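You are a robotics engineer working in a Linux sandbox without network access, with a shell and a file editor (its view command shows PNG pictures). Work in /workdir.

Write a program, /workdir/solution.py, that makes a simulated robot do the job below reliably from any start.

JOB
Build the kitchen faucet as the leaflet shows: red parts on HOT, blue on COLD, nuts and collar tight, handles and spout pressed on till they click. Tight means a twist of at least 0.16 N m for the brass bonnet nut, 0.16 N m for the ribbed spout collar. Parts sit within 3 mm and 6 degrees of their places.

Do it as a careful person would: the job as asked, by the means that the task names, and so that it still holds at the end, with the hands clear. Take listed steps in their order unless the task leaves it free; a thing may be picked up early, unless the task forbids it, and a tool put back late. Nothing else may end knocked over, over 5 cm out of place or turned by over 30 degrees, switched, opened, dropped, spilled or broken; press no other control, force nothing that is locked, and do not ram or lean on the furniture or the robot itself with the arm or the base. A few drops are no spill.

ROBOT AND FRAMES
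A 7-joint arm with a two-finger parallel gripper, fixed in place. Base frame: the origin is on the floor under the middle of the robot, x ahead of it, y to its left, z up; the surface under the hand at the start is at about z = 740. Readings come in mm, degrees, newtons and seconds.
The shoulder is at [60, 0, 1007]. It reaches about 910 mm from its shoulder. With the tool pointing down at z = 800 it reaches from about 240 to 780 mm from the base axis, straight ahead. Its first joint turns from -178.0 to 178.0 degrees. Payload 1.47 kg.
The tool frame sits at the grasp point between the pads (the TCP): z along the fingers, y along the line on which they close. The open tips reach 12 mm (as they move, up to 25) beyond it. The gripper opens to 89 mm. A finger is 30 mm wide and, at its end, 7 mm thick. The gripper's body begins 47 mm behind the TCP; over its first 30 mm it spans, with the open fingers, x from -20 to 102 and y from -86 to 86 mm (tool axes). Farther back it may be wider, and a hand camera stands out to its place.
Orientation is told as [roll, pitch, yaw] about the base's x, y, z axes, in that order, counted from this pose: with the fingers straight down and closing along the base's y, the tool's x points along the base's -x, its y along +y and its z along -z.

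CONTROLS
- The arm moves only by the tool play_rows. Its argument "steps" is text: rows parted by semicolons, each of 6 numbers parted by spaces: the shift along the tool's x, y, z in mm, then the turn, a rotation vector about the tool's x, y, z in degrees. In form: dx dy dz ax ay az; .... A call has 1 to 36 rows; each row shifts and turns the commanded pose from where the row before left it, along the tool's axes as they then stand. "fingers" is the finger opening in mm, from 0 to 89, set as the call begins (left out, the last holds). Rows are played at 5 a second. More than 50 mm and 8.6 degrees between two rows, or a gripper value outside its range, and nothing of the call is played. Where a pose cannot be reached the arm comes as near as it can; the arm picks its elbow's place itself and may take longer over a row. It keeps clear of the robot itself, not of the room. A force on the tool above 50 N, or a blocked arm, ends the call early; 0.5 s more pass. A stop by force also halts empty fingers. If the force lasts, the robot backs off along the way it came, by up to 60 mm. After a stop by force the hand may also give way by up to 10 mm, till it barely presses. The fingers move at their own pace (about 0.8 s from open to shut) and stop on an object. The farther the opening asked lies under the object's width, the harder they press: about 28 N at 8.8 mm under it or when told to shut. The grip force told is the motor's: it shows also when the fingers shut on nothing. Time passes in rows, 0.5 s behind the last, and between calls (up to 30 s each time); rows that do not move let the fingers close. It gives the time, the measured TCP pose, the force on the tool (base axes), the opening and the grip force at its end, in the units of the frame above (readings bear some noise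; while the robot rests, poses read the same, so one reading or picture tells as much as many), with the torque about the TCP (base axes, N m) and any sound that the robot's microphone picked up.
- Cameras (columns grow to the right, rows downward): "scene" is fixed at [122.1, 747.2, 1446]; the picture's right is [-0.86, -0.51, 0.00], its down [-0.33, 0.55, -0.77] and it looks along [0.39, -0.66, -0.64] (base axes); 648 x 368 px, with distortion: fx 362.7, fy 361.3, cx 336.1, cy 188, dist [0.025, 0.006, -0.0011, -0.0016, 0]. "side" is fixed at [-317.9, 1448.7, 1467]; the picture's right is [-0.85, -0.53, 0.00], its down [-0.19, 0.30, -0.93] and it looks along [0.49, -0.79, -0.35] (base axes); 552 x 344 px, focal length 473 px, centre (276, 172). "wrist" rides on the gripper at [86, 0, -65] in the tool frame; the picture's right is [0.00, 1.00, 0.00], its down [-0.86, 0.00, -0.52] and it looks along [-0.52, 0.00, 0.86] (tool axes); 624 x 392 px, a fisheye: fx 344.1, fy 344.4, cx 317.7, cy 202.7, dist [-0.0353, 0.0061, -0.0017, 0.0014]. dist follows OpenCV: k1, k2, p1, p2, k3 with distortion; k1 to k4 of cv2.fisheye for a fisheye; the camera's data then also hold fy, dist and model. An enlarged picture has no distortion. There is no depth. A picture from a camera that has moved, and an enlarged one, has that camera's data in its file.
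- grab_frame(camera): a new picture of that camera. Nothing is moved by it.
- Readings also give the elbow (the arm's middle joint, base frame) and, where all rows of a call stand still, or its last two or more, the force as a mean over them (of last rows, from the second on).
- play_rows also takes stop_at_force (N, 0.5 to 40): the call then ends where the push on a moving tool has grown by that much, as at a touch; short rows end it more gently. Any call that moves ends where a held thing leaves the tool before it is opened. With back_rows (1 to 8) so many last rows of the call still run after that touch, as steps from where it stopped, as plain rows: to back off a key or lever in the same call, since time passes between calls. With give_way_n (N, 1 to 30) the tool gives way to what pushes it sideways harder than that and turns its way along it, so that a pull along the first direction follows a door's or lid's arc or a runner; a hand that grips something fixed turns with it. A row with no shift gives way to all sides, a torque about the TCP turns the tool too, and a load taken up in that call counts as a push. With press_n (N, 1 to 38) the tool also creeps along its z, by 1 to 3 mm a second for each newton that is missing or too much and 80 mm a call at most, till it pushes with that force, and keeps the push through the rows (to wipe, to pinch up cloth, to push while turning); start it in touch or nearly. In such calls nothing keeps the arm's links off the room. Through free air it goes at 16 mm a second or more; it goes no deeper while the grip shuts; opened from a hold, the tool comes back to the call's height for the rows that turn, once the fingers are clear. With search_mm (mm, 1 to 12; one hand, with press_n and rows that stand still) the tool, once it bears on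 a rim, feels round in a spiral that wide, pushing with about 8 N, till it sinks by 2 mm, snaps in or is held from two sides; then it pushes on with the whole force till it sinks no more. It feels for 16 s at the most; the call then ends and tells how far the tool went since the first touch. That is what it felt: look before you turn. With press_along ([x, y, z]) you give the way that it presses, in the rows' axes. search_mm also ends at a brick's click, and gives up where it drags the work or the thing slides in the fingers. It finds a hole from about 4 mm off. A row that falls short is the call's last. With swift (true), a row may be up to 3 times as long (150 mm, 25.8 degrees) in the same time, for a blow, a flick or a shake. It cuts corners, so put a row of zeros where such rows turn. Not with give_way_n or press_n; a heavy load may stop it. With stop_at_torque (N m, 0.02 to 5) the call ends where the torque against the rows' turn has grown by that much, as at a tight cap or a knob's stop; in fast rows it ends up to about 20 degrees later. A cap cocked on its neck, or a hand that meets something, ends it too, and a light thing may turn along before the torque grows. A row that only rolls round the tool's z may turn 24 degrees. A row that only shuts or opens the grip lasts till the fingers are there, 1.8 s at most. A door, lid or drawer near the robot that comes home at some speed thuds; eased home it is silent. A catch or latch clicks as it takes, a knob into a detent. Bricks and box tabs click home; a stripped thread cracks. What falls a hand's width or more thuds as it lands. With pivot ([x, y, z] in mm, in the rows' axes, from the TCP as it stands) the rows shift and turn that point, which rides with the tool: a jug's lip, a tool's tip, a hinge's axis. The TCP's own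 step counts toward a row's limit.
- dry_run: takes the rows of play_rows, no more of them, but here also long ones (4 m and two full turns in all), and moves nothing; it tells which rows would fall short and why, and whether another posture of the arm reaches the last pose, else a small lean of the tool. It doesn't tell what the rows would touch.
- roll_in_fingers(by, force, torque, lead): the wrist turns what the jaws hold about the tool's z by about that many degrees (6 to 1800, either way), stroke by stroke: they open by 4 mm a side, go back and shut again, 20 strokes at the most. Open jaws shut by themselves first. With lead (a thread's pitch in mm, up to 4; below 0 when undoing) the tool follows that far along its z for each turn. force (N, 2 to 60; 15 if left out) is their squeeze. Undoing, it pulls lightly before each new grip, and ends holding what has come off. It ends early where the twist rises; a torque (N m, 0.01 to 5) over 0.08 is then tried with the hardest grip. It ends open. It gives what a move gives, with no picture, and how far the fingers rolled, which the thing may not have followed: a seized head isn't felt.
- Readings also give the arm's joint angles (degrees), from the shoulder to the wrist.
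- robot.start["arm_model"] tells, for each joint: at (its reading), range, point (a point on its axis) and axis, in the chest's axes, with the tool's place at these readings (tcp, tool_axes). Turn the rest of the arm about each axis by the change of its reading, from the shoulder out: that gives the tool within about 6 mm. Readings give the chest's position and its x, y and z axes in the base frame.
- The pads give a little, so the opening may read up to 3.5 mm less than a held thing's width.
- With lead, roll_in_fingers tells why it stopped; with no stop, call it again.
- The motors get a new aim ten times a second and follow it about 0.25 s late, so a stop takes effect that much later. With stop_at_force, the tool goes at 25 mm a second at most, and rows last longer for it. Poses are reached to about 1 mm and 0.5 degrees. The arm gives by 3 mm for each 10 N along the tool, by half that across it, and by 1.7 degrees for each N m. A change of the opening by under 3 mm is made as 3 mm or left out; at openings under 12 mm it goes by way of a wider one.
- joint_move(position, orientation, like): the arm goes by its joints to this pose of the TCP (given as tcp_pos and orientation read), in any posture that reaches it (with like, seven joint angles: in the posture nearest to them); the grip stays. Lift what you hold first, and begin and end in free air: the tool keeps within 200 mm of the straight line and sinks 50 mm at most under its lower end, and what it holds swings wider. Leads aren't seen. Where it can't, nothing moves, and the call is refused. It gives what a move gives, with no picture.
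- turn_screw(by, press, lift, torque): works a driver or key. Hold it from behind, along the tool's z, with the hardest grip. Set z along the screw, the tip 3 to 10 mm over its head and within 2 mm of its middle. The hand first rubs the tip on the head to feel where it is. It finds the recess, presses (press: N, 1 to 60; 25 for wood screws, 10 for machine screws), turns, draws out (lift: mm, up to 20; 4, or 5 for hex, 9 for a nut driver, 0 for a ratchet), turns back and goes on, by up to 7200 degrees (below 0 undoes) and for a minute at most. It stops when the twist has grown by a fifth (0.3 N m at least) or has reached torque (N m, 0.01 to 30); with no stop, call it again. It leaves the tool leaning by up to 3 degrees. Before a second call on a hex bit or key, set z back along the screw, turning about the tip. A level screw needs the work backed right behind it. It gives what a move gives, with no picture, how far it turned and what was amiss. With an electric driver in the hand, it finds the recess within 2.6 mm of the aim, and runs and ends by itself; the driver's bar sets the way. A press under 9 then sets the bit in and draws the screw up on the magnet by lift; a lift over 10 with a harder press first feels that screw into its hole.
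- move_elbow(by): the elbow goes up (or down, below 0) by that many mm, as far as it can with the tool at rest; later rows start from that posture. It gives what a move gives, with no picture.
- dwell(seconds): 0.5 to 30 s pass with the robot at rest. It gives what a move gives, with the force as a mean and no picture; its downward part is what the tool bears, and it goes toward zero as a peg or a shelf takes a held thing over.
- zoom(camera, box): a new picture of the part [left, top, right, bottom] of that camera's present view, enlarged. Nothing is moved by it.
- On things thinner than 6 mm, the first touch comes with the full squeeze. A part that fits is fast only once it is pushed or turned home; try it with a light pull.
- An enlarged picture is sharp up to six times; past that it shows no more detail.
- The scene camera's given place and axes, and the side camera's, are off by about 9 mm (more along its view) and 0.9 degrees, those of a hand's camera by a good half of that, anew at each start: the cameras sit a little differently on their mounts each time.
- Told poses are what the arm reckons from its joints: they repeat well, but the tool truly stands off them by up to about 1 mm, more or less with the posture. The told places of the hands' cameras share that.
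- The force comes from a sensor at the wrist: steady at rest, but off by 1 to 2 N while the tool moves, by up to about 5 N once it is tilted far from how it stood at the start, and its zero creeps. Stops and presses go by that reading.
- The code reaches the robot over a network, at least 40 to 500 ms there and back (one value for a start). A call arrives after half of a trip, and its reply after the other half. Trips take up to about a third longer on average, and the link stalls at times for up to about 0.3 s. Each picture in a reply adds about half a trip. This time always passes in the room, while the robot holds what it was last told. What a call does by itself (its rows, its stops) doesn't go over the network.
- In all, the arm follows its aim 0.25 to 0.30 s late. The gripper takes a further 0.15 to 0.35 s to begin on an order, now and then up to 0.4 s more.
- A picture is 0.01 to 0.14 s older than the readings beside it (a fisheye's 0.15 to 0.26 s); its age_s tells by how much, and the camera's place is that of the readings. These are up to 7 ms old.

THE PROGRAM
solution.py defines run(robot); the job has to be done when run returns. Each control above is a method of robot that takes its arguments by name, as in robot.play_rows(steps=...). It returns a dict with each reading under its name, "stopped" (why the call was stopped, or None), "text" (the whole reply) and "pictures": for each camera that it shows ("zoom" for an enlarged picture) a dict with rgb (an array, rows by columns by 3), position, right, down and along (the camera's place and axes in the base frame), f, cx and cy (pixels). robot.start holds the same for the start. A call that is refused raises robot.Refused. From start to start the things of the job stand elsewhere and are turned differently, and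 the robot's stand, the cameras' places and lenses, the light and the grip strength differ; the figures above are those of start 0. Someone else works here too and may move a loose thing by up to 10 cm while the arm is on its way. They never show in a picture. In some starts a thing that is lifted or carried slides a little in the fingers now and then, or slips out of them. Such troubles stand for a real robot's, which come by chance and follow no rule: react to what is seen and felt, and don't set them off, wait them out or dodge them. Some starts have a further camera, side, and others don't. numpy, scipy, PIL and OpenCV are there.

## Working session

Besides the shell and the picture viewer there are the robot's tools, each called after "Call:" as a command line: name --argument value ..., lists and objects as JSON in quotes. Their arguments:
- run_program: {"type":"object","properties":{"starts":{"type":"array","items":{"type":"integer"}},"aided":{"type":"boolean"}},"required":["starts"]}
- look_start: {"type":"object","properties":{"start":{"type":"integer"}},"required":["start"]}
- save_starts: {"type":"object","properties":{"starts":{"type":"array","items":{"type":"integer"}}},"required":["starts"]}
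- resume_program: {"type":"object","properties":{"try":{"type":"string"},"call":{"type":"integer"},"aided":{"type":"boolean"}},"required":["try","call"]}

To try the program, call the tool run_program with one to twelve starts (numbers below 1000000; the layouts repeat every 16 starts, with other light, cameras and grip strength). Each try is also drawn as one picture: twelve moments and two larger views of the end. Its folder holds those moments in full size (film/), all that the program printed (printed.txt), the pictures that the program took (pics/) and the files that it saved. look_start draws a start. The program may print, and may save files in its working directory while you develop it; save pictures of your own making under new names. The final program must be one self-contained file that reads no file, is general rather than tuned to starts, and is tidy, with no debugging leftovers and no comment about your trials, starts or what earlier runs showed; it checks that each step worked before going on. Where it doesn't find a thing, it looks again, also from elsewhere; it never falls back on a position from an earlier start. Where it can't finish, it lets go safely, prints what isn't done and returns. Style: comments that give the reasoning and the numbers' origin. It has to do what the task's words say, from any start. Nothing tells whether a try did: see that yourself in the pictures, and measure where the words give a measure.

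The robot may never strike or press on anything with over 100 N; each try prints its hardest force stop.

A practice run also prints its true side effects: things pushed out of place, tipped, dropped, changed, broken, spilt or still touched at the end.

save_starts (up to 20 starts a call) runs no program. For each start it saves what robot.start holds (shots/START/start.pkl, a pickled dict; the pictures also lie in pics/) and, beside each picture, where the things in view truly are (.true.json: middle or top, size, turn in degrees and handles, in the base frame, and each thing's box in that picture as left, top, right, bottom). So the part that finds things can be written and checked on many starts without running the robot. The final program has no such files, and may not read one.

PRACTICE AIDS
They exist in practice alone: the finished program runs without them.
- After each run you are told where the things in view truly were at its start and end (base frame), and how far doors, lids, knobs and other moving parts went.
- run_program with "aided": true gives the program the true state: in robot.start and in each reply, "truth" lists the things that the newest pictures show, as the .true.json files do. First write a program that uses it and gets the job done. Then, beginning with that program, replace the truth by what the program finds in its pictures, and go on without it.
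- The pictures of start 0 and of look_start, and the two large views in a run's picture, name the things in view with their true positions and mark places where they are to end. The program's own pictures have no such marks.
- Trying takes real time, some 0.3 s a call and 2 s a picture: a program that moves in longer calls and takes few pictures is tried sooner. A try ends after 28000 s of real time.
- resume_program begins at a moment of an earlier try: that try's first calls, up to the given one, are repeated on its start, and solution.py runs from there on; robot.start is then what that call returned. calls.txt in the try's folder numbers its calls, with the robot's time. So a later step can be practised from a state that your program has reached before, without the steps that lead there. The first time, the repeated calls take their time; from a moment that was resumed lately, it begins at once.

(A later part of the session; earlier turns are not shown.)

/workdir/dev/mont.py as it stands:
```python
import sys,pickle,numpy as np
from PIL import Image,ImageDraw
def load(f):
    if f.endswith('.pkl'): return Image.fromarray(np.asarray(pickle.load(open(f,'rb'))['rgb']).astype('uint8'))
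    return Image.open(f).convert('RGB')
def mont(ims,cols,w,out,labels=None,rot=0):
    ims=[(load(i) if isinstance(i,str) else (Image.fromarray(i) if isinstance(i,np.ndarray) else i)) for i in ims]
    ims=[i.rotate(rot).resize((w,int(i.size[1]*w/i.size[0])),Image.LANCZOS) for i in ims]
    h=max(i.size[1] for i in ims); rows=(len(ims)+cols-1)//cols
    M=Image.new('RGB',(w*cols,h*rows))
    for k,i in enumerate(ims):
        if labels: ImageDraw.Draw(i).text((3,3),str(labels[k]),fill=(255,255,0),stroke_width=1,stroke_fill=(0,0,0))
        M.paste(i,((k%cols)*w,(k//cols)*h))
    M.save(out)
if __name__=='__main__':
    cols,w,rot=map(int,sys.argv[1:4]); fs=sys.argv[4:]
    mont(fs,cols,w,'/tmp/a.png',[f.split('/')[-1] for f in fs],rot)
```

```bash
cd /workdir; cat dev/src/60_bench.py dev/src/70_grips.py
```

```text
# ---------------------------------------------------------------- knowing the bench

LOOSE_KINDS = ('plate', 'cartridge', 'nut', 'collar', 'bell', 'handle')


class Bench:
    """What stands where, and the looking that finds it out."""

    def __init__(self, robot):
        self.arm = Arm(robot, self.solids)
        self.things = []
        self.level = NOMINAL_BENCH
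        self.deck = self.hot_side = None
        self.mapped = False

    def blocks(self, without=()):
        held = self.arm.load and self.arm.load[0]
        blocks = [] if self.deck is None else placed(self.deck.frame, NEXT_WORKPLACE)
        return blocks + [b for thing in self.things for b in thing.blocks if thing is not held and thing not in without]

    def solids(self, without=()):
        # Until the tall things are mapped, all is taken to be as tall as the leaflet. After
        # that the bench is set 6 mm low, so that tips meant to be near it do not count as a hit.
        top = self.level + (-6 if self.mapped else SHAPES['leaflet'].height)
        return Solids(self.blocks(without) + [block((0, 0, top - 500), (3000, 3000, 500))])

    def find_deck(self):
        """Sweeps round the robot from high up until the deck shows."""
        arm = self.arm
        here = arm.polar(arm.pose)[1]
        arm.straight(pose(arm.from_polar([400, here, 1130, 0, 0, 0])[0, :3, 3], arm.pose[:3, :3]))
        arm.take_posture(arm.from_polar([400, here, 1130, 0, 22, 0])[0])
        for reach, pitch, first in ((400, 22, 0), (430, 36, 20), (340, 5, 0)):
            for azimuth in first + np.array([0, 40, -40, 80, -80]):
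                arm.travel(arm.from_polar([reach, azimuth, 1130, 0, pitch, 0])[0], 89)
                score, frame, side = spot_deck(arm.look())
                if score > 0.35 and self.calibrate(frame):
                    self.hot_side = side
                    return
        raise Trouble('the deck was not found')

    def calibrate(self, frame):
        """Fits the deck's pose and the camera's mount together, from views turned and tilted against each other."""
        arm, shape, views = self.arm, SHAPES['deck'], []
        mount, leeway = np.zeros(6), (20, 20, 20, 0, 0, 5)
        for wanted_heading, wanted_pitch in ((0, 30), (0, 0), (60, 45), (120, 15), (0, 60), (-60, 15), (-120, 0)):
            target = carry(frame, (-20, 0, 15))
            arm.travel(arm.viewpoint(target, (300, 350, 400), lambda heading, pitch, back:
                                     0.5 * abs(heading - wanted_heading) + abs(pitch - wanted_pitch)))
            view = arm.look(carry(frame, lattice((-75, 30), (-140, 140), (0, 35))))
            views.append(view)
            # Each view is first matched by itself, since the mount's error may shift it by 15 mm.
            own, _ = search(shape, [view], turned(frame, spread(2, 1)),
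                            lattice(spread(16, 2), spread(16, 2), spread(12, 4)), grain=2.5)
            own, _ = fit(shape, [view], own, (5, 5, 8, 1, 1, 2), reaches=(2.5, 1.5, 1))
            if agreement(shape, [view], own, lattice())[0] < 0.35:
                views.pop()
                if not views:
                    return False
                continue
            view.matched = view.project(carry(own, shape.points))
            frame, mount = join_views(views, frame, mount)
            arm.mount = mount
        frame, arm.mount = fit(shape, views, frame, leeway, reaches=(1.2, 0.8), mount=mount)
        if len(views) < 4 or agreement(shape, views, frame, lattice())[0] < 0.4:
            arm.mount = np.zeros(6)
            return False
        self.deck = Thing('deck', frame)
        self.things = [self.deck]
        self.level = frame[2, 3] - DECK_HEIGHT
        return True

    def calibrate_closely(self):
        """Refits the deck and the mount from just over the pipes.

        From afar, a fifth of a degree in the arm's reckoning already puts them over 1 mm off.
        Seen with the hand turned different ways, a pipe is found relative to the fingers' axis.
        """
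        arm, frame, shape, views = self.arm, self.deck.frame, self.deck.shape, []
        for side, heading, pitch, height in ((1, -120, 0, 45), (1, 0, 0, 35), (1, 120, 0, 45), (0, 90, 0, 90), (0, 0, 30, 40),
                                             (0, 0, -25, 50), (-1, 120, 0, 45), (-1, 0, 0, 35), (-1, -120, 0, 45)):
            top = carry(frame, (0, side * VALVE_SPACING, MIDDLE_TOP))
            axes = tool_axes(bearing(top - arm.kinematics.shoulder) + heading, pitch)
            goal = pose(top - height * axes[:, 2], axes)
            if arm.clearance([goal], 89, self.solids())[0] > 6:
                arm.travel(goal, 89)
                views.append(arm.look(carry(frame, lattice((-60, 20), side * VALVE_SPACING + np.array((-25, 25)), (0, 35)))))
        blocks = self.blocks([self.deck])
        better, _ = search(shape, views, [frame], lattice(spread(4, 0.5), spread(4, 0.5), spread(2, 1)), blocks)
        better, mount = fit(shape, views, better, (3, 3, 1, 0, 0, 1), blocks, (1.5, 0.9, 0.6, 0.4), mount=arm.mount)
        trace('close calibration', len(views), (better - frame)[:3, 3], mount - arm.mount, mount, agreement(shape, views, better, lattice(), blocks, 0.4))
        if len(views) < 4 or agreement(shape, views, better, lattice(), blocks)[0] < 0.3:
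            return
        arm.mount, self.level = mount, better[2, 3] - DECK_HEIGHT
        for thing in self.things:       # all was seen from afar, with much the same error
            if thing.frame is not None:
                thing.frame = better @ inverse(frame) @ thing.frame

    def tour(self, stations, distances=(390, 440, 500, 560)):
        """Whole pictures of some spots (x, y), each from a given lean and side; all in the deck's frame."""
        views = []
        for x, y, lean, side in stations:
            target = carry(self.deck.frame, (x, y, -DECK_HEIGHT))
            way = self.deck.frame[:3, :3] @ turn('z', side) @ turn('y', lean) @ UP
            try:
                self.arm.travel(self.arm.viewpoint(target, distances, seen_from(way)), 89)
            except Unreachable:
                continue
            views.append(self.arm.look())
        return views

    def survey(self, parts):
        """Maps the fixtures, then the loose parts."""
        leaflet, holder, spout = Thing('leaflet'), Thing('holder'), next(p for p in parts if p.kind == 'spout')
        self.things += [leaflet, holder] + parts
        views = []
        for stations in TOURS:
            views += self.tour(stations)
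            self.identify([thing for thing in (leaflet, holder) if thing.frame is None], views)
            if holder.frame is not None and spout.frame is None:
                self.find_spout(spout, holder, views)
            self.mapped = all(thing.frame is not None for thing in (leaflet, holder, spout))
            self.identify([part for part in parts if part.frame is None and part is not spout], views)
            if all(thing.frame is not None for thing in self.things):
                return
        raise Trouble('not found: ' + ', '.join(str(thing) for thing in self.things if thing.frame is None))

    def loose(self):
        """The parts that stand on the bench at known places."""
        held = self.arm.load and self.arm.load[0]
        return [thing for thing in self.things if thing.kind in LOOSE_KINDS and thing.frame is not None
                and not thing.mounted and thing is not held]

    def lose(self, thing):
        thing.frame, thing.last_seen, thing.mounted = None, thing.middle, False

    def take_stock(self, views, things):
        """Strikes off the map those things whose places the pictures show empty."""
        for thing in things:
            blocks = self.blocks([thing])
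            clear = [view for view in views if length(view.eye - thing.middle) < 450 and
                     len(view.edges(thing.shape, thing.frame, blocks)[0]) > 0.6 * len(thing.shape.points)]
            if clear and merit(thing, match(thing, thing.frame, clear, blocks, 3), clear, blocks) < 0.7:
                trace('gone', thing)
                self.lose(thing)

    def seek(self):
        """Looks for the things that were moved or dropped: round where they were last, then all over."""
        views = []
        for stations, distances in self.search_plan():
            views += self.tour(stations, distances)
            self.take_stock(views, self.loose())
            self.identify([thing for thing in self.things if thing.frame is None], views)
            if all(thing.frame is not None for thing in self.things):
                return
        raise Trouble('not found: ' + ', '.join(str(thing) for thing in self.things if thing.frame is None))

    def search_plan(self):
        places = [carry(inverse(self.deck.frame), thing.last_seen)[:2] for thing in self.things if thing.frame is None]
        for x, y in places:
            yield ((x, y, 0, 0), (x, y, 35, 180)), (300, 350, 400, 460)
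            yield ((x, y, 30, 90), (x, y, 30, 270)), (300, 350, 400, 460)
        for stations in TOURS:
            yield stations, (390, 440, 500, 560)

    def chart(self, views):
        return Chart(shifted(self.deck.frame, -DECK_HEIGHT * UP), 360, 540, views, self.blocks())

    def identify(self, wanted, views):
        """Gives each wanted thing the best match in the pictures that no other thing explains."""
        chart, blocks, matches = self.chart(views), self.blocks(), []
        for thing in {str(thing): thing for thing in wanted}.values():
            for frame in self.candidates(thing, chart):
                if not self.taken(thing, frame):
                    frame = match(thing, frame, views, blocks, 40 if thing.kind == 'leaflet' else 4)
                    matches.append((merit(thing, frame, views, blocks), str(thing), frame))
        for score, name, frame in sorted(matches, key=lambda item: -item[0]):
            thing = next((thing for thing in wanted if str(thing) == name and thing.frame is None), None)
            if thing and score > 1 and not self.taken(thing, frame):
                thing.frame = frame

    def candidates(self, thing, chart):
        if thing.colour:
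            return chart.by_colour(thing.colour, round(thing.shape.paint[0, 2]), 5)
        if thing.kind == 'leaflet':     # it faces the worker, as the deck's labels do
            behind = inverse(self.deck.frame)
            return [frame for frame in chart.by_edges(thing.shape, 30, spread(40, 1.25)) if (behind @ frame)[0, 3] > 0][:8]
        if thing.kind == 'holder':      # it is screwed to the bench, square to the deck
            return chart.by_edges(thing.shape, 4, (0, 90, 180, 270))
        return chart.by_edges(thing.shape, 5)

    def taken(self, thing, frame):
        """Whether the thing would cut into a known one there."""
        return Solids(self.blocks([thing])).distance(carry(frame, thing.shape.skin)).min() < -2

    def find_spout(self, spout, holder, views):
        """It stands in the holder's hole, free to swivel, and leans toward its mouth."""
        blocks = self.blocks([holder])
        frames = [frame @ pose(axes=turn('y', 2.5)) for frame in turned(holder.frame, np.arange(0, 360, 2))]
        frame, _ = search(spout.shape, views, frames, lattice(), blocks, 2.5)
        frame, _ = fit(spout.shape, views, frame, (1, 1, 1, 2, 2, 4), blocks, (3, 2, 1))
        if merit(spout, frame, views, blocks) > 1:
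            spout.frame = frame


def join_views(views, frame, mount):
    """The deck's pose and the mount that best explain where each view shows the deck."""
    points = SHAPES['deck'].points

    def misses(values):
        now = carry(frame @ upright(*values[:4]), points[::8])
        for view in views:
            view.set_mount(values[4:])
        return np.concatenate([values[4:] / MOUNT_LEEWAY] + [(view.project(now) - view.matched[::8]).ravel() for view in views])

    values = least_squares(misses, np.r_[np.zeros(4), mount], loss='soft_l1', f_scale=2).x
    misses(values)
    return frame @ upright(*values[:4]), values[4:]


# Stations for Bench.tour. The first tour looks down all round the deck and under its front
# edge; the others are for what that one missed, from other places and sides.
TOURS = (((-140, 280, 0, 0), (-80, 0, 30, 180), (-140, -280, 0, 0), (130, -330, 0, 0), (130, 0, 0, 0), (130, 300, 0, 0)),
         ((0, 250, 30, 120), (-80, 100, 40, 150), (-80, -100, 40, 210), (0, -220, 30, 240), (100, -100, 20, 270), (100, 100, 20, 90)),
         ((250, 420, 15, 180), (-220, 420, 0, 0), (-230, 0, 0, 0), (-220, -420, 0, 0), (250, -420, 15, 180), (0, 0, 55, 180)))


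# ---------------------------------------------------------------- choosing a grip

class Grip:
    """One way to take a thing. hold: the tool's pose in the thing's frame."""

    def __init__(self, cost, width, point, heading, pitch, aside=0.0, spare=14.0):
        """point: where the pads' lowest corner is to be; aside: how far off their middle the thing is held."""
        self.pitch, self.width, self.opening = pitch, width, width + spare
        # Fingers straight down slip least; a narrow opening or the pad's edge leave less room for error.
        self.cost = cost + abs(pitch) + 2 * abs(aside) + 2 * max(0, 14 - spare)
        # A tilted pad meets the thing near its low corner, so that as much of it as can be bears.
        sine, axes = math.sin(math.radians(pitch)), tool_axes(heading, pitch)
        across = -10.5 * math.sin(math.radians(2 * pitch))
        contact = np.array(point) + (15 * abs(sine) + across * sine) * UP + aside * turn('z', heading)[:, 0]
        self.hold = pose(contact - axes @ (across, 0, tip_reach(width)), axes)
        self.back = turn('z', heading)[:, 0] * (1 if pitch < 0 else -1)
        self.way = self.reach = None        # the way out to free air, and its length
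        self.skew = 0.0                     # by which the shutting pads will turn the thing


PITCHES = (0, 10, -10, 20, -20, 30, -30, 40, -40, 50, 60)
ALL_ROUND = range(0, 360, 15)


@functools.cache
def grips_for(kind):
    def family(cost, width, point, headings, asides=(0,), pitches=PITCHES, spares=(14, 8)):
        return [Grip(cost, width, point, *rest) for rest in itertools.product(headings, pitches, asides, spares)]

    def skewed(cost, width, point, headings, *rest, **named):
        grips = []
        for skew in (-12, 12):
            for grip in family(cost, width, point, np.add(headings, skew), *rest, **named):
                grip.skew = skew
                grips.append(grip)
        return grips

    if kind == 'plate':
        return [grip for x in spread(30, 15) for grip in family(0.5 * abs(x), 56, (x, 0, 1.5), (0, 180), pitches=PITCHES[:5])]
    if kind == 'spout':
        # Best from above, so deep that the palm is 4 mm over the bend: the pads slide at about
        # 25 N, and then the palm pushes on. Else at the root of the bend, or from aside by the stem.
        return (family(0, 18, (4, 0, SPOUT_STEM - 18), (0, 180), pitches=(0,), spares=(24,))
                + family(30, 18, (4, 0, SPOUT_STEM), (0, 180), pitches=PITCHES[1:7], spares=(24,))
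                + family(0, 18, (0, 0, 105), ALL_ROUND, pitches=(45, 60, 75), spares=(24,)))
    if kind == 'cartridge':
        return family(0, 16, (0, 0, 29), ALL_ROUND, spread(10, 5))
    if kind == 'nut':       # gripped a little askew, it turns its flats to the pads
        flats = range(0, 360, 60)
        return (family(0, 34, (0, 0, 1.5), flats, spread(10, 5))
                + skewed(10, 34, (0, 0, 1.5), flats, spread(10, 5), spares=(12,)))
    if kind == 'handle':    # with two knobs on each pad, else by the ends of two knobs
        return (family(0, 45, (0, 0, 16), range(45, 360, 90))
                + family(20, 58, (0, 0, 17), range(0, 360, 90), spread(5, 5))
                + family(20, 58, (0, 0, 17), np.add.outer(range(0, 360, 90), (-12, 12)).ravel(), spread(5, 5)))
    width = {'collar': 38, 'bell': 49}[kind]
    return (family(0, width, (0, 0, 8), ALL_ROUND, spread(10, 5))
            + family(15, width, (0, 0, 16), ALL_ROUND, spread(10, 5), spares=(8,)))


def hook_for(heading, pitch):
    """The shut fingers, leaning, with their low corner 7 mm deep in the plate's middle hole.

    At that depth the corner is about 16 by 14 mm across, in a hole of 29 mm.
    """
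    hook, axes = Grip(0, 0, (0, 0, 0), heading, pitch, spare=0), tool_axes(heading, pitch)
    middle = 7 / math.tan(math.radians(2 * pitch))      # of that section, from the corner
    hook.hold = pose(5 * UP - middle * turn('z', heading)[:, 0] - axes @ (-15, 0, tip_reach(0)), axes)
    return hook
```

```bash
cd /workdir; cat dev/src/80_hand.py
```

```text
# ---------------------------------------------------------------- taking and setting down

SAFE_HEIGHT = 80.0      # over the bench; the tallest loose part is 62 mm high
SQUEEZE = 12.0          # mm under a thing's width; 8.8 already give the full 28 N


class Hand(Bench):
    """Takes things up, sets them down and makes room for that."""

    def __init__(self, robot):
        super().__init__(robot)
        self.opening = 89.0     # to which the fingers open when they let go
        self.reserved = []      # blocks over parts of the bench that are to stay free

    def choose_grip(self, thing, seats=(), without=()):
        """The cheapest grip that has room where the thing stands and at one of the seats; else None."""
        arm, solids, best = self.arm, self.solids([thing, *without]), (np.inf, None)
        for grip in sorted(grips_for(thing.kind), key=lambda grip: grip.cost):
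            if grip.cost >= best[0]:
                break
            tool = thing.frame @ grip.hold
            room = arm.room([tool], grip.opening, solids)[0]
            if room < 1.5:
                continue
            room = min(room, arm.room([tool], grip.width, solids)[0])
            cost = grip.cost + arm.strain(tool) + 0.03 * abs(arm.polar(tool)[3])
            if cost + 6 * max(0, 6 - room) >= best[0] or not arm.kinematics.solve([tool])[1][0]:
                continue
            room = min(room, self.way_out(thing, grip, solids))
            cost += 6 * max(0, 6 - room)
            if room > 1.5 and cost < best[0]:
                eye = carry(shifted(tool, grip.reach * grip.way), CAMERA_PLACE)
                cost += 20 * solids.hide(carry(thing.frame, thing.shape.points), eye).mean()
                cost += min([self.seat_cost(grip.hold, grip.opening, seat, solids) for seat in seats] or [0])
                if cost < best[0]:
                    best = cost, grip
        trace('grip', thing, round(best[0], 1), best[1] and (best[1].pitch, best[1].width, best[1].opening, best[1].cost))
        return best[1]

    def way_out(self, thing, grip, solids):
        """Picks the straight way between the grip and free air. Returns the room along it."""
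        arm, tool, best = self.arm, thing.frame @ grip.hold, -np.inf
        if thing.kind == 'spout':       # it can only leave its hole along its stem
            grip.way, grip.reach = thing.frame[:3, 2], 75.0
            return arm.clearance([tool, shifted(tool, grip.reach * grip.way)], grip.opening, solids).min()
        for lean in np.radians(sorted({0, abs(grip.pitch), 25, 45})):
            way = math.cos(lean) * UP + math.sin(lean) * thing.frame[:3, :3] @ grip.back
            frames = [shifted(tool, share * SAFE_HEIGHT / way[2] * way) for share in np.linspace(0, 1, 9)]
            # The thing may stand in touch with something, but must not be drawn into it.
            gaps = [solids.distance(carry(frame @ inverse(grip.hold), thing.shape.skin)).min() for frame in frames]
            room = min(arm.clearance(frames, grip.opening, solids).min(), min(gaps[1:]) + max(0, 3 - gaps[0]))
            if room > best + 0.5:
                best, grip.way, grip.reach = room, way, SAFE_HEIGHT / way[2]
            if room > 5:
                break
        return best

    def seat_cost(self, hold, opening, seat, solids):
        """What it costs to bring a thing down onto a seat with this hold; inf if it cannot be done."""
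        arm, tool = self.arm, seat @ hold
        room = arm.room([tool], opening, solids)[0]
        if room > 1 and arm.strain(tool) < 15:
            room = min(room, arm.clearance([shifted(tool, z * UP) for z in (0, 30, 75)], opening, solids).min())
            if room > 1:
                return arm.strain(tool) + 0.05 * abs(arm.polar(tool)[3]) + 3 * max(0, 4 - room)
        return np.inf

    def best_seat(self, seats):
        """The seat that suits the thing as it is held now."""
        hold, solids = inverse(self.arm.load[1]), self.solids()
        costs = [self.seat_cost(hold, self.opening, seat, solids) for seat in seats]
        if np.isinf(min(costs)):
            raise Unreachable(f'no room to set the {self.arm.load[0]} down')
        return seats[int(np.argmin(costs))]

    def look_at(self, thing, frame, margin):
        """An enlarged picture of a thing; of a long one only the part near the hand."""
        points = carry(frame, thing.shape.skin)
        if thing.kind == 'plate':
            points = points[length((points - self.arm.pose[:3, 3])[:, :2]) < 95]
        return self.arm.look(points + lattice((-margin, margin), (-margin, margin))[:, None])

    def still_there(self, thing):
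        """Refits a standing thing in a close picture. It may have been moved since it was seen."""
        view, blocks = self.look_at(thing, thing.frame, 8), self.blocks([thing])
        if len(view.edges(thing.shape, thing.frame, blocks)[0]) < 0.3 * len(thing.shape.points):
            trace('hidden', thing)
            return True                 # hidden from here; the grip will tell
        if thing.kind == 'spout':
            frame = fit(thing.shape, [view], thing.frame, (1, 1, 0.5, 1, 1, 3), blocks, (3, 2, 1))[0]
        else:
            frame = match(thing, thing.frame, [view], blocks, 5)
        trace('close', thing, view.number, round(merit(thing, frame, [view], blocks), 2), (inverse(thing.frame) @ frame)[:3, 3], round(apart(thing.frame, frame)[1], 1))
        if merit(thing, frame, [view], blocks) < 0.8:
            return False
        thing.frame = frame
        return True

    def approach(self, thing, choose):
        """Goes over the thing, and makes sure that it and its neighbours are where the map has them."""
        arm = self.arm
        for _ in range(6):
            grip, expected = choose(), thing.frame
            if grip is None:
                raise Unreachable(f'no grip for the {thing}')
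            self.way_out(thing, grip, self.solids([thing]))
            arm.travel(shifted(thing.frame @ grip.hold, grip.reach * grip.way), grip.opening)
            near = [other for other in self.loose() if other is not thing and length(other.middle - thing.middle) < 200]
            if near:
                self.take_stock([arm.look()], near)
            if not self.still_there(thing):
                self.lose(thing)
            if any(other.frame is None for other in self.things):
                self.seek()
            elif np.all(np.array(apart(expected, thing.frame)) < (2, 5)):
                return grip
        raise Trouble(f'the {thing} does not keep its place')

    def reach_in(self, thing, grip):
        """From over the thing down into the grip's pose, stopping at any touch."""
        arm, tool = self.arm, thing.frame @ grip.hold
        free = shifted(tool, grip.reach * grip.way)
        arm.settle(free, within=1.0)
        if arm.straight(tool, stop_at_force=LIGHT_TOUCH) and apart(arm.pose, tool)[0] > 3:
            arm.straight(free)
            raise Trouble(f'the hand met something on its way to the {thing}')
        arm.settle(tool, within=0.8)

    def take(self, thing, seats=()):
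        """Lifts a thing into free air with a grip that suits one of the seats."""
        arm = self.arm
        grip = self.approach(thing, lambda: self.choose_grip(thing, seats))
        self.reach_in(thing, grip)
        arm.fingers(max(0, grip.width - SQUEEZE))
        free, gap = shifted(arm.pose, grip.reach * grip.way), arm.gap
        if not -4.5 < gap - grip.width < 3:
            arm.fingers(grip.opening)
            arm.straight(free)
            raise Trouble(f'the fingers stopped at {gap} mm, which is not the {thing}')
        # The pads have drawn it to their middle, and have turned it square to themselves.
        planned, hold = inverse(grip.hold), inverse(arm.pose) @ thing.frame
        arm.load = thing, pose((hold[0, 3], planned[1, 3], hold[2, 3]), planned[:3, :3] @ turn('z', grip.skew))
        self.opening = grip.opening
        tare = arm.force
        for _ in range(3):              # a jolt in the fingers may end a lift too, but that does not last
            if not arm.straight(free, stop_at_force=15):
                self.measure_load()
                return
            trace('lift stopped', arm.reading['stopped'], arm.force - tare)
            if length(arm.force - tare) > 10:
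                break
        arm.straight(thing.frame @ grip.hold, stop_at_force=LIGHT_TOUCH)
        self.let_go(thing.frame)
        raise Trouble(f'the {thing} did not come up')

    def measure_load(self):
        """Fits the held thing's pose in the fingers, where it may have slid. Returns how far it had.

        Between flat pads it can only slide along them and swivel about the line on which they close.
        """
        arm = self.arm
        thing, hold = arm.load
        view = self.look_at(thing, arm.pose @ hold, 10)
        tool, blocks, shape = view.tool, self.blocks(), thing.shape
        pads = tool @ pose((0, 0, tip_reach(arm.gap) - 10))
        swivelled = [pads @ pose(axes=turn('y', angle)) @ inverse(pads) @ tool @ hold for angle in spread(30, 3)]
        slides = lattice(spread(6, 1), (0,), np.arange(-6, 20, 1.0)) @ tool[:3, :3].T
        found = []
        for start, bonus in ((tool @ hold, 1.1), (search(shape, [view], swivelled, slides, blocks)[0], 1.0)):
            frame = fit(shape, [view], start, (2, 0.3, 2, 0, 2, 0), blocks, (1.5, 0.8, 0.5), pads)[0]
            found.append((bonus * agreement(shape, [view], frame, lattice(), blocks, 0.4)[0], frame))
        frame = max(found, key=lambda item: item[0])[1]
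        trace_hold(thing, view, frame, tool @ hold, pads, found, merit(thing, frame, [view], blocks))
        if merit(thing, frame, [view], blocks) < 0.6:
            return 0.0                  # glare or the like; the touch will tell
        arm.load = thing, inverse(tool) @ frame
        return length(carry(frame, shape.skin) - carry(tool @ hold, shape.skin)).max()

    def hold_at(self, frame):
        """Brings the held thing's foot exactly to a pose near by."""
        arm = self.arm
        thing, hold = arm.load
        ends = lattice((-VALVE_SPACING, VALVE_SPACING) if thing.kind == 'plate' else (0,))
        arm.straight(frame @ inverse(hold), stop_at_force=LIGHT_TOUCH)
        arm.settle(frame @ inverse(hold), carry(hold, ends))

    def bring_over(self, seats, rise):
        """Carries the held thing to `rise` over the best of the seats, and returns that seat."""
        arm = self.arm
        seat = self.best_seat(seats)
        arm.travel(shifted(seat, (rise + 15) * UP) @ inverse(arm.load[1]))
        for _ in range(4):
            if self.measure_load() > 2.5:
                seat = self.best_seat([seat] if len(seats) == 1 else seats)
                arm.travel(shifted(seat, (rise + 15) * UP) @ inverse(arm.load[1]))
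            else:
                break
        self.hold_at(shifted(seat, rise * UP))
        return seat

    def let_go(self, frame, rise=SAFE_HEIGHT):
        """Opens and backs away; the thing is then taken to be at `frame`."""
        arm = self.arm
        arm.load[0].frame, arm.load = frame, None
        arm.fingers(self.opening)
        arm.withdraw(rise)

    def free_spots(self, thing):
        """Places on the bench with much room round them, where the hand gets at a thing from above."""
        bench = shifted(self.deck.frame, -DECK_HEIGHT * UP)
        margin = 35 if thing.kind != 'plate' else 40
        points = carry(bench, lattice(np.arange(BENCH_FRONT + margin, 130, 15), np.arange(BENCH_END + 60, 380, 15)))
        solids = Solids(self.blocks([thing]) + self.reserved)
        # The hand is wider higher up, so tall things count from farther off.
        room = np.min([solids.each(points + z * UP).min(0) - extra for z, extra in ((10, 0), (70, 35), (130, 60))], 0)
        reach = length((points - self.arm.kinematics.shoulder)[:, :2])
        worth = np.minimum(room, 65) - 0.3 * np.maximum(0, np.abs(reach - 470) - 170) - 0.02 * length(points - self.arm.pose[:3, 3])
        spots = []
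        for index in np.argsort(-worth):
            if room[index] > 35 and len(spots) < 3 and all(length(points[index] - spot) > 60 for spot in spots):
                spots.append(points[index])
        yaws = (90, 270) if thing.kind == 'plate' else range(0, 360, 45)
        return [pose(spot, bench[:3, :3] @ turn('z', yaw)) for spot in spots for yaw in yaws]

    def set_down(self):
        """Stands the held thing on a free spot of the bench."""
        arm = self.arm
        seat = self.bring_over(self.free_spots(arm.load[0]), 8)
        arm.push(arm.pose, 3, arm.pose[2, 3] - 16)
        self.let_go(seat)

    def move_aside(self, thing):
        trace('moving aside', thing)
        self.take(thing, self.free_spots(thing))
        self.set_down()

    def make_room(self, thing, seats):
        """Sees to it that the thing can be taken with a grip that suits the seats."""
        for _ in range(4):
            if self.choose_grip(thing, seats):
                return
            if thing.kind == 'plate':
                self.draw_out(thing, seats)
            elif thing.kind != 'spout' and self.choose_grip(thing, self.free_spots(thing)):
                self.move_aside(thing)
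            else:
                others = [other for other in self.loose() if other is not thing and self.choose_grip(other)]
                if not others:
                    break
                self.move_aside(min(others, key=lambda other: length(other.middle - thing.middle)))
        raise Trouble(f'there is no room to take the {thing}')

    # A plate that lies close along the deck leaves no room for the far finger. It is
    # drawn out first, with a corner of the shut fingertips hooked into its middle hole.

    def choose_hook(self, plate, shift, without=()):
        """The hook with the most room all along the drag, or None; and that room."""
        arm, solids, best = self.arm, self.solids([plate, *without]), (1.5, None)
        for heading, pitch in itertools.product(spread(45, 15), (30, 40, 50)):
            hook = hook_for(yaw_of(self.deck.frame) - yaw_of(plate.frame) + heading, pitch)
            frames = [shifted(plate.frame @ hook.hold, share * shift) for share in np.linspace(0, 1, 5)]
            frames += [shifted(frames[-1], 40 * UP)]
            if arm.room(frames, 0, solids).min() > best[0]:
                room = min(8, arm.clearance(frames, 0, solids).min(), self.way_out(plate, hook, solids) + 2)
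                room -= 0.02 * (abs(heading) + pitch - 30) + 0.1 * max(map(arm.strain, frames))
                best = max(best, (room, hook), key=lambda item: item[0])
        return best[1]

    def plan_drag(self, plate, seats):
        """The shift that frees the plate and disturbs the fewest parts, and those parts."""
        start, others = plate.frame, [thing for thing in self.loose() if thing is not plate]
        fixed, plans = self.solids([plate] + others), []
        outline_now = carry(start, plate.shape.skin) + 3 * UP
        for x, y in itertools.product(range(-10, -131, -10), spread(80, 20)):
            shift = self.deck.frame[:3, :3] @ (x, y, 0)
            if carry(inverse(self.deck.frame), start[:3, 3] + shift)[0] < BENCH_FRONT + 45:
                continue
            swept = np.vstack([outline_now + share * shift for share in np.linspace(0, 1, 8)[1:]])

            def in_the_way(solids):
                return solids.distance(swept).min() < min(6, solids.distance(outline_now).min() - 0.5)

            if not in_the_way(fixed):
                hit = [thing for thing in others if in_the_way(Solids(thing.blocks))]
                plans.append((length(shift) + 200 * len(hit), shift, hit))
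        try:
            for spare in (0, 1, 2):     # so many more of the nearest parts may have to make room for the hand
                for _, shift, hit in sorted(plans, key=lambda plan: plan[0]):
                    # The plate lags behind the hook by the play in its hole.
                    plate.frame = shifted(start, shift - 12 * unit(shift))
                    rest = sorted((thing for thing in others if thing not in hit), key=lambda thing: length(thing.middle - plate.middle))
                    hit = hit + rest[:spare]
                    if self.choose_grip(plate, seats, hit):
                        plate.frame = start
                        if self.choose_hook(plate, shift, hit):
                            return shift, hit
        finally:
            plate.frame = start
        raise Trouble('the plate cannot be drawn out')

    def draw_out(self, plate, seats):
        arm = self.arm
        shift, in_the_way = self.plan_drag(plate, seats)
        trace('drag', shift, [str(t) for t in in_the_way])
        self.reserved = [b for share in (0, 0.5, 1) for b in placed(shifted(plate.frame, share * shift), plate.shape.blocks)]
        for thing in in_the_way:
            self.move_aside(thing)
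        self.reserved, planned_from = [], plate.frame
        hook = self.approach(plate, lambda: self.choose_hook(plate, shift))
        if in_the_way and self.plan_drag(plate, seats)[1] or apart(planned_from, plate.frame)[0] > 5:
            return                      # things stand otherwise by now; it is planned anew
        self.reach_in(plate, hook)
        before = arm.pose
        arm.straight(shifted(before, shift), step=5, stop_at_force=10)
        went = (arm.pose - before)[:3, 3] * (1, 1, 0)
        arm.straight(shifted(arm.pose, -2 * unit(went)))
        plate.frame = shifted(plate.frame, went - min(6, length(went)) * unit(went))
        arm.straight(shifted(arm.pose, 20 * unit(UP - arm.pose[:3, 2])))
        arm.withdraw(SAFE_HEIGHT)
        views, blocks = [arm.look()], self.blocks([plate])
        frame, _ = search(plate.shape, views, turned(plate.frame, spread(20, 1)), lattice(spread(8, 2), spread(8, 2)), blocks, 2)
        frame = match(plate, frame, views, blocks)
        trace('dragged', round(merit(plate, frame, views, blocks), 2), (frame - plate.frame)[:3, 3], apart(frame, plate.frame))
        if merit(plate, frame, views, blocks) > 0.8:
            plate.frame = frame
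        else:
            self.lose(plate)
            self.seek()
```

```bash
cd /workdir; cat dev/src/90_job.py; cat dev/util.py dev/ed.py; ls runs | tail -30
```

```text
# ---------------------------------------------------------------- the job

# Heights of a part's foot over the deck, in mm, as felt and seen:
#   clear: above all that is already on its pipe        entry: its close fit begins
#   taken: a light push gets it this low only if it has entered
#   rest: it stays there when pushed on with `force`    home: finished
# yaws: how it may be turned against the deck.
Fitting = collections.namedtuple('Fitting', 'clear entry taken rest home force yaws')
ANY_YAW = range(0, 360, 30)
FITTINGS = {'plate': Fitting(36, 36, 3, -0.5, -0.5, 3, (90, 270)),
            'cartridge': Fitting(34, 34, 31.3, 7, 7, 26, ANY_YAW),
            'nut': Fitting(70, 44, 35.5, 29, 24.3, 6, ANY_YAW),
            'collar': Fitting(36, 36, 20, 16.3, 11.5, 6, ANY_YAW),
            'bell': Fitting(70, 46, 14, 11.3, 11.3, 6, ANY_YAW),
            'handle': Fitting(70, 70, 58, 52, 50.9, 12, range(0, 360, 90)),
            'spout': Fitting(45, 45, 18, 9, 8.5, 43, (180,))}

# Where a part is tried next if it does not go in: x and y in mm, yaw in degrees.
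# The closest fit, a nut on its cartridge, has 0.7 mm of play.
TRIES = [(0, 0, 0)] + [(*(radius * turn('z', angle)[:2, 0]), 0.3 * (-1) ** index)
                       for radius, angles in ((0.9, (0, 180, 90, 270)), (1.7, (45, 225, 135, 315)), (2.1, (0, 180, 90, 270)))
                       for index, angle in enumerate(angles)]

TIGHT = 0.27        # N m; well over the 0.16 asked, and under the 0.45 at which the pads slip on the collar
THREAD = 1080       # degrees from where a thread catches to its seat


class Job(Hand):
    def __init__(self, robot):
        super().__init__(robot)
        # In the leaflet's order, each with the side that it goes on: 1 is HOT, -1 is COLD.
        self.steps = [(Thing(kind, colour=colour), side) for kind, colour, side in (
            ('plate', None, 0), ('cartridge', 'red', 1), ('cartridge', 'blue', -1),
            ('nut', None, 1), ('nut', None, -1), ('collar', None, 0), ('bell', None, 1), ('bell', None, -1),
            ('handle', 'red', 1), ('handle', 'blue', -1), ('spout', None, 0))]
        self.done, self.clicked = [], []
        self.axis_shifts = collections.defaultdict(lambda: np.zeros(3))     # felt while screwing, by pipe

    def build(self):
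        self.find_deck()
        self.survey([part for part, _ in self.steps])
        self.calibrate_closely()
        trace_ck(self, 'survey')
        self.assemble()

    def assemble(self):
        for part, side in self.steps:
            if part not in self.done:
                part.post = side * self.hot_side * VALVE_SPACING
                self.fit_part(part)
                self.done.append(part)
                trace_ck(self, 'step%d' % len(self.done))

    def fit_part(self, part):
        for attempt in range(8):
            try:
                if self.arm.load and (self.arm.load[0] is not part or attempt % 2 == 0):
                    self.set_down()
                if any(thing.frame is None for thing in self.things):
                    self.seek()
                if not part.mounted:
                    self.mount(part)
                self.finish(part)
                return
            except Trouble as trouble:
                print(f'{part}: {trouble}')
                trace_fail(self)
                last = trouble
        raise last

    def seat(self, part, height, yaw=0.0):
        return shifted(self.deck.frame @ upright(0, part.post, height, yaw), self.axis_shifts[part.post])

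    def height(self, frame):
        return frame[2, 3] - self.deck.frame[2, 3]

    def mount(self, part):
        """Brings the part onto its pipe, as far as the grip that carries it can push it."""
        arm, fitting = self.arm, FITTINGS[part.kind]
        seats = [self.seat(part, fitting.rest, yaw) for yaw in fitting.yaws]
        if not arm.load:
            self.make_room(part, seats)
            self.take(part, seats)
        seat = self.bring_over(seats, fitting.clear + 5 - fitting.rest)
        clicks = arm.clicks
        for count, (x, y, yaw) in enumerate(TRIES):
            if count % 2:
                self.measure_load()
            self.hold_at(seat @ upright(x, y, fitting.entry + 2.5 - fitting.rest, yaw))
            line, hold = arm.pose, arm.load[1]
            floor = line[2, 3] - self.height(line @ hold) + fitting.rest - 5
            trace_line(self, part)
            foot = self.height(arm.push(line, min(fitting.force, 8), floor) @ hold)
            trace('foot', part, count, round(foot, 1))
            if foot < fitting.taken:
                break
            arm.straight(line)
        else:
            arm.straight(shifted(line, (fitting.clear + 20 - fitting.entry) * UP))
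            raise Trouble('it does not go on')
        if fitting.force > 8:
            slide = 25 if part.kind == 'spout' else 0       # till the palm bears on its bend
            foot = self.height(arm.push(line, fitting.force, floor - slide, lambda: arm.clicks > clicks) @ hold)
            trace('pushed', part, round(foot, 1), arm.clicks - clicks)
        if arm.clicks > clicks:
            self.clicked.append(part)
        part.mounted = True
        self.let_go(shifted(seat, max(0, foot - fitting.rest) * UP))

    def inspect(self, part):
        """Fits the part on its pipe in a close picture. Returns how far over its home it stands.

        Where the picture is unclear, what was felt last stands.
        """
        fitting, shape = FITTINGS[part.kind], part.shape
        view, blocks = self.look_at(part, part.frame, 10), self.blocks([part])
        yaws = spread(30, 5) if shape.period in (60, 90) else (0,)
        heights = np.arange(fitting.home - 3, fitting.entry + 3, 0.7) - self.height(part.frame)
        frame, _ = search(shape, [view], turned(part.frame, yaws), lattice(spread(1, 1), spread(1, 1), heights), blocks)
        frame, _ = fit(shape, [view], frame, (0.5, 0.5, 3, 0, 0, 5 if shape.period else 0), blocks, (1.5, 0.8, 0.5))
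        trace('inspect', part, view.number, round(merit(part, frame, [view], blocks), 2), (inverse(self.seat(part, 0)) @ frame)[:3, 3], round(yaw_of(inverse(self.deck.frame) @ frame), 1))
        if merit(part, frame, [view], blocks) > 0.75:
            part.frame = shifted(pose(self.seat(part, 0)[:3, 3], frame[:3, :3]), self.height(frame) * UP)
        return self.height(part.frame) - fitting.home

    def finish(self, part):
        """Gets a mounted part home, and checks that it is there."""
        over = self.inspect(part)
        if part.kind in ('nut', 'collar'):
            self.screw(part)
            over = self.inspect(part)
        elif part.kind == 'cartridge' and over > 1.5 or part.kind == 'handle' and part not in self.clicked:
            self.press(part)
            over = self.inspect(part)
        if part.kind in ('handle', 'spout') and part not in self.clicked:
            problem = 'it has not clicked'
        elif over > 2.5 and part not in self.clicked:
            problem = f'it stands {over:.0f} mm too high'
        else:
            return
        # It is taken up and set on anew, unless its thread has caught.
        part.mounted = part.kind in ('nut', 'collar') and self.height(part.frame) < FITTINGS[part.kind].taken
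        raise Trouble(problem)

    def upright_poses(self, part, tips, gap, headings):
        """The hand upright over the part's pipe, with its tips at that height; and its room in each pose."""
        place = self.seat(part, tips + tip_reach(gap))[:3, 3]
        frames = [pose(place, tool_axes(heading)) for heading in headings]
        rooms = self.arm.clearance(frames, gap, self.solids([part]))
        wound = np.abs([self.arm.polar(frame)[3] for frame in frames])
        return frames, np.where(wound < 160, np.minimum(rooms, 10) - 0.01 * wound, -np.inf)

    def press(self, part):
        """Presses on the part's top with the shut fingertips."""
        arm, clicks = self.arm, self.arm.clicks
        frames, rooms = self.upright_poses(part, self.height(part.frame) + part.shape.height + 5, 0, range(0, 360, 15))
        line = frames[int(np.argmax(rooms))]
        arm.travel(shifted(line, 20 * UP), 0)
        arm.straight(line, stop_at_force=LIGHT_TOUCH)
        arm.settle(line)
        trace_line(self, part)
        foot = self.height(arm.push(line, 43, line[2, 3] - 35, lambda: arm.clicks > clicks)) - tip_reach(0) - part.shape.height
        trace('pressed', part, round(foot, 1), arm.clicks - clicks)
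        part.frame = shifted(part.frame, (foot - self.height(part.frame)) * UP)
        if arm.clicks > clicks:
            self.clicked.append(part)
        arm.withdraw(50)
        arm.fingers(50)

    def screw(self, part):
        """Turns a nut or the collar down in strokes, until it stands the full twist."""
        arm = self.arm
        width, tips = (34, 28) if part.kind == 'nut' else (38, 24)
        opening = width + 12            # clears the nut's corners, 39 across
        # The nut's flats come round every 60 degrees, so strokes begin there and are a multiple of that.
        headings = yaw_of(part.frame) + np.arange(0, 360, 10)
        frames, rooms = self.upright_poses(part, tips, opening, headings)
        room, stroke, first = max((min(rooms[first - k] for k in range(stroke // 10 + 2)) + stroke / 30, stroke, first)
                                  for stroke in (60, 120, 180) for first in range(0, 36, 6 if part.kind == 'nut' else 1))
        if room - stroke / 30 < 0:
            raise Trouble('there is no room to turn it')
        start, axis = frames[first], frames[first][:3, 3].copy()
        arm.travel(shifted(start, 60 * UP), opening)
        if arm.straight(start, stop_at_force=LIGHT_TOUCH):
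            arm.withdraw(SAFE_HEIGHT)
            raise Trouble('the hand met something on its way down')
        turned_by, tight = 0.0, False
        while not tight and turned_by < 2 * THREAD:
            arm.settle(start, within=0.6)
            tare, tare_twist = arm.force, arm.twist
            arm.fingers(width - SQUEEZE)
            before, pull = arm.pose, arm.force - tare
            stopped = arm.roll(stroke, 20, press_n=4, stop_at_torque=TIGHT) or arm.twist - tare_twist > TIGHT / 2
            # The part's pull on the fingers tells where its axis truly is.
            pull = 0.06 * (pull + arm.force - tare) + 0.25 * (before + arm.pose - 2 * start)[:3, 3]
            trace('stroke', stroke, round(arm.twist - tare_twist, 2), arm.gap, arm.force - tare, (arm.pose - start)[:3, 3], stopped)
            tight = bool(stopped) and self.tighten(tare_twist)
            went = wrap(arm.polar(before)[3] - arm.polar(arm.pose)[3] - stroke / 2) + stroke / 2
            arm.fingers(opening)
            turned_by += max(went, 30)
            if not tight:
                start = shifted(start, np.clip(pull, -0.7, 0.7) * (1, 1, 0) * (not stopped))
                if stopped and part.kind == 'nut':      # the flats now stand otherwise
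                    start = pose(start[:3, 3], turn('z', -wrap(went, 60)) @ start[:3, :3])
                arm.roll(arm.polar(arm.pose)[3] - arm.polar(start)[3])
        trace('screwed', part, round(turned_by), start[:3, 3] - axis)
        self.axis_shifts[part.post] += 0.7 * (start[:3, 3] - axis)
        arm.withdraw(SAFE_HEIGHT)
        if not tight:
            raise Trouble('it does not get tight')
        part.frame = shifted(part.frame, (FITTINGS[part.kind].home - self.height(part.frame)) * UP * (turned_by > 0.9 * THREAD))

    def tighten(self, tare):
        """Twists on in small steps, till the full twist is read at rest.

        A fast stroke springs back from its stop, which may undo the thread a little.
        """
        arm, twists = self.arm, []
        for _ in range(10):
            twists.append(arm.twist - tare)
            if twists[-1] >= TIGHT:
                break
            arm.roll(min(2.0, 0.7 + 4 * (TIGHT - twists[-1])))      # pads and wrist give 5 to 14 degrees for each N m
        trace('tighten', np.array(twists), arm.gap)
        return twists[-1] > 0.8 * TIGHT

    def stand_clear(self):
        """Lets go of what is held, and takes the hand up and away from the work."""
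        arm = self.arm
        if arm.load:
            self.set_down()
        arm.travel(arm.from_polar([400, arm.polar(arm.pose)[1], 1130, 0, 0, 0])[0], 89)


def run(robot):
    job = make_job(robot)
    try:
        job.build()
    except Trouble as trouble:
        print(f'stopped: {trouble}')
    try:
        job.stand_clear()
    except Trouble as trouble:
        print(f'could not stand clear: {trouble}')
    left = [str(part) for part, _ in job.steps if part not in job.done]
    print('not done: ' + ', '.join(left) if left else 'the faucet is built')
import sys,pickle,json,glob,os,numpy as np,cv2,time
sys.path.insert(0,'/workdir/dev')
from prog import *
from mont import mont
np.set_printoptions(precision=2,suppress=True,linewidth=200)
def loadview(f,mount=None):
    d=pickle.load(open(f,'rb'))
    pic=dict(rgb=cv2.imdecode(d['png'],1),right=d['told'][:3,0],down=d['told'][:3,1],along=d['told'][:3,2],position=d['told'][:3,3],f=d['focal'][0],fy=d['focal'][1],cx=d['centre'][0],cy=d['centre'][1])
    if d['fisheye'] is not None: pic.update(model='fisheye',dist=d['fisheye'])
    v=View(pic,d['tool'],d['gap'],d['mount'] if mount is None else mount); v.gap=d['gap']; v.extra=d
    return v
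def overlay(v,items,scale=1,blocks=()):
    im=cv2.resize(v.rgb,None,fx=scale,fy=scale,interpolation=cv2.INTER_CUBIC).copy()
    for shape,frame in items:
        p,t=v.edges(shape,frame,blocks)
        if len(p):
            for q in v.project(carry(frame,p)):
                cv2.circle(im,(int(((q[0]+.5)*scale-.5)*8),int(((q[1]+.5)*scale-.5)*8)),6,(0,255,0),-1,cv2.LINE_AA,3)
    return im
def truth(start):
    out={}
    for f in glob.glob(f'/workdir/shots/{start%16}/pics/*.true.json'):
        d=json.load(open(f))
        for t in (d if isinstance(d,list) else d['things']): out.setdefault(t['name'],t)
    return out
TRUTH={int(k):v for k,v in json.load(open('/workdir/dev/truth.json')).items()}
def survey(s):
    d=f'/workdir/runs/0{10+s//8}_start{s}'
    st=pickle.load(open(d+'/state.pkl','rb'))
    return Thing('deck',st['deck']),[loadview(d+f'/view{n:03d}.pkl') for n in st['views']],[loadview(d+f'/view{n:03d}.pkl',st['mount']) for n in range(st['views'][0]-8,st['views'][0])]
def true_of(s,kind,colour=None):
    return [t for t in TRUTH[s%16] if kind in t[0] and not (kind=='spout' and 'collar' in t[0]) and (colour is None or colour in t[0])]
def miss(s,kind,frame,colour=None):
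    c=carry(frame,SHAPES[kind].middle)
    return min([np.hypot(c[0]-t[1],c[1]-t[2]) for t in true_of(s,kind,colour)] or [999])
def ortho(views,frame,xs,ys,h,blocks=(),tick=20):
    p=Plan(frame,xs,ys); tot=0;w=1e-3
    for v in views:
        ww=p.seen(v,h,blocks)[...,None]*(unit(v.eye-p.points)[...,2:]**4); tot=tot+ww*p.draw(v,h); w=w+ww
    im=np.clip(tot/w,0,255).astype('uint8').copy()
    for a in range(int(np.ceil(xs[0]/tick)*tick),int(xs[-1]),tick):
        c=int(round((a-xs[0])/p.step)); im[::6,c]=(0,255,255); cv2.putText(im,str(a),(c+2,10),0,.35,(255,255,255))
    for a in range(int(np.ceil(ys[0]/tick)*tick),int(ys[-1]),tick):
        c=int(round((a-ys[0])/p.step)); im[c,::6]=(0,255,255); cv2.putText(im,str(a),(2,c-2),0,.35,(255,255,255))
    return im
def param_fit(make,p0,views,frame,blocks=(),reaches=(3,2,1.2,.8),prior=5.):
    """make(p)->list of curves; fits p."""
    p=np.array(p0,float); p0=p.copy()
    def pts(p,eye):
        P,T,R=(np.concatenate(c) for c in zip(*make(p)))
        a=unit(np.cross(T,P-eye))*R[:,None]; b=R>0
        return np.vstack([P+a,(P-a)[b]]),np.vstack([T,T[b]])
    frames=frame if isinstance(frame,list) else [frame]*len(views)
    bl=blocks if (len(blocks) and isinstance(blocks[0],list)) else [blocks]*len(views)
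    for r in reaches:
        M=[]
        for v,f,b in zip(views,frames,bl):
            e=carry(inverse(f),v.eye); P,T=pts(p,e); ok=v.sees(carry(f,P),b)
            if ok.sum()>3: M.append((v,f,e,ok)+v.nearest_edges(carry(f,P[ok]),T[ok]@f[:3,:3].T,max(1.5,r*v.scale_at(carry(f,P.mean(0))))))
        fun=lambda q:np.concatenate([(q-p0)/prior]+[2*w*((v.project(carry(f,pts(q,e)[0][ok]))-px)*n).sum(1) for v,f,e,ok,px,n,w in M])
        p=least_squares(fun,p,loss='cauchy',f_scale=1.5).x
    return p
def ringN(radius,z,x=0.,y=0.,n=32):
    a=(np.arange(n)+.5)*2*np.pi/n; c,s,o=np.cos(a),np.sin(a),np.zeros(n)
    return np.c_[x+radius*c,y+radius*s,o+z],np.c_[-s,c,o],o
def outlineN(c,n=10):
    c=np.array(c,float); return [line(a,b,n) for a,b in zip(c,np.roll(c,-1,0))]
class FakeRobot:
    def __init__(s,n): s.start=pickle.load(open(f'/workdir/shots/{n}/start.pkl','rb'))
KITL=[('plate',None),('cartridge','red'),('cartridge','blue'),('nut',None),('nut',None),('collar',None),('bell',None),('bell',None),('handle','red'),('handle','blue')]
def bench(s,cls=None):
    b=(cls or Hand)(FakeRobot(s)); m=pickle.load(open(f'/workdir/dev/map{s}.pkl','rb'))
    b.things=[Thing(k,f,c) for k,c,f in m]; b.deck=b.things[0]; b.level=b.deck.frame[2,3]-80; b.mapped=True; b.hot_side=1
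    for t in b.things:
        if t.frame is None:
            u=true_of(s,t.kind,t.colour)[0]; t.frame=upright(u[1]+1,u[2]+1,b.level)
    return b
import prog; prog.trace=lambda *a:None
for _n in ('trace','trace_push','trace_hold'): setattr(prog,_n,lambda *a:None)
def loadck(path):
    class U(pickle.Unpickler):
        def persistent_load(s,p): return SHAPES[p[1]] if p[0]=='shape' else getattr(prog,p[1])
    return U(open(path,'rb')).load()[0]
def things_of(v): 
    out=[]
    for k,c,f,m in v.extra['things']:
        t=Thing(k,f,c); t.mounted=m; out.append(t)
    return out
def sub(f,a,b):
    f='/workdir/dev/src/'+f+'.py'; s=open(f).read(); assert s.count(a)==1,(f,s.count(a),a); open(f,'w').write(s.replace(a,b))
def between(f,a,z,b):
    f='/workdir/dev/src/'+f+'.py'; s=open(f).read(); assert s.count(a)==1,(f,s.count(a),a); i=s.index(a); j=s.index(z,i+1) if z else len(s); open(f,'w').write(s[:i]+b+s[j:])
015_start1
016_start1
017_start1
018_start1
019_start1
020_start1
021_start1
022_start1
023_start1
024_start1
025_start1
026_start1
026_start2
026_start4
026_start7
027_start0
027_start5
027_start9
028_start32
028_start35
028_start37
028_start38
028_start39
028_start40
028_start41
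028_start42
028_start43
028_start44
028_start45
028_start46
```

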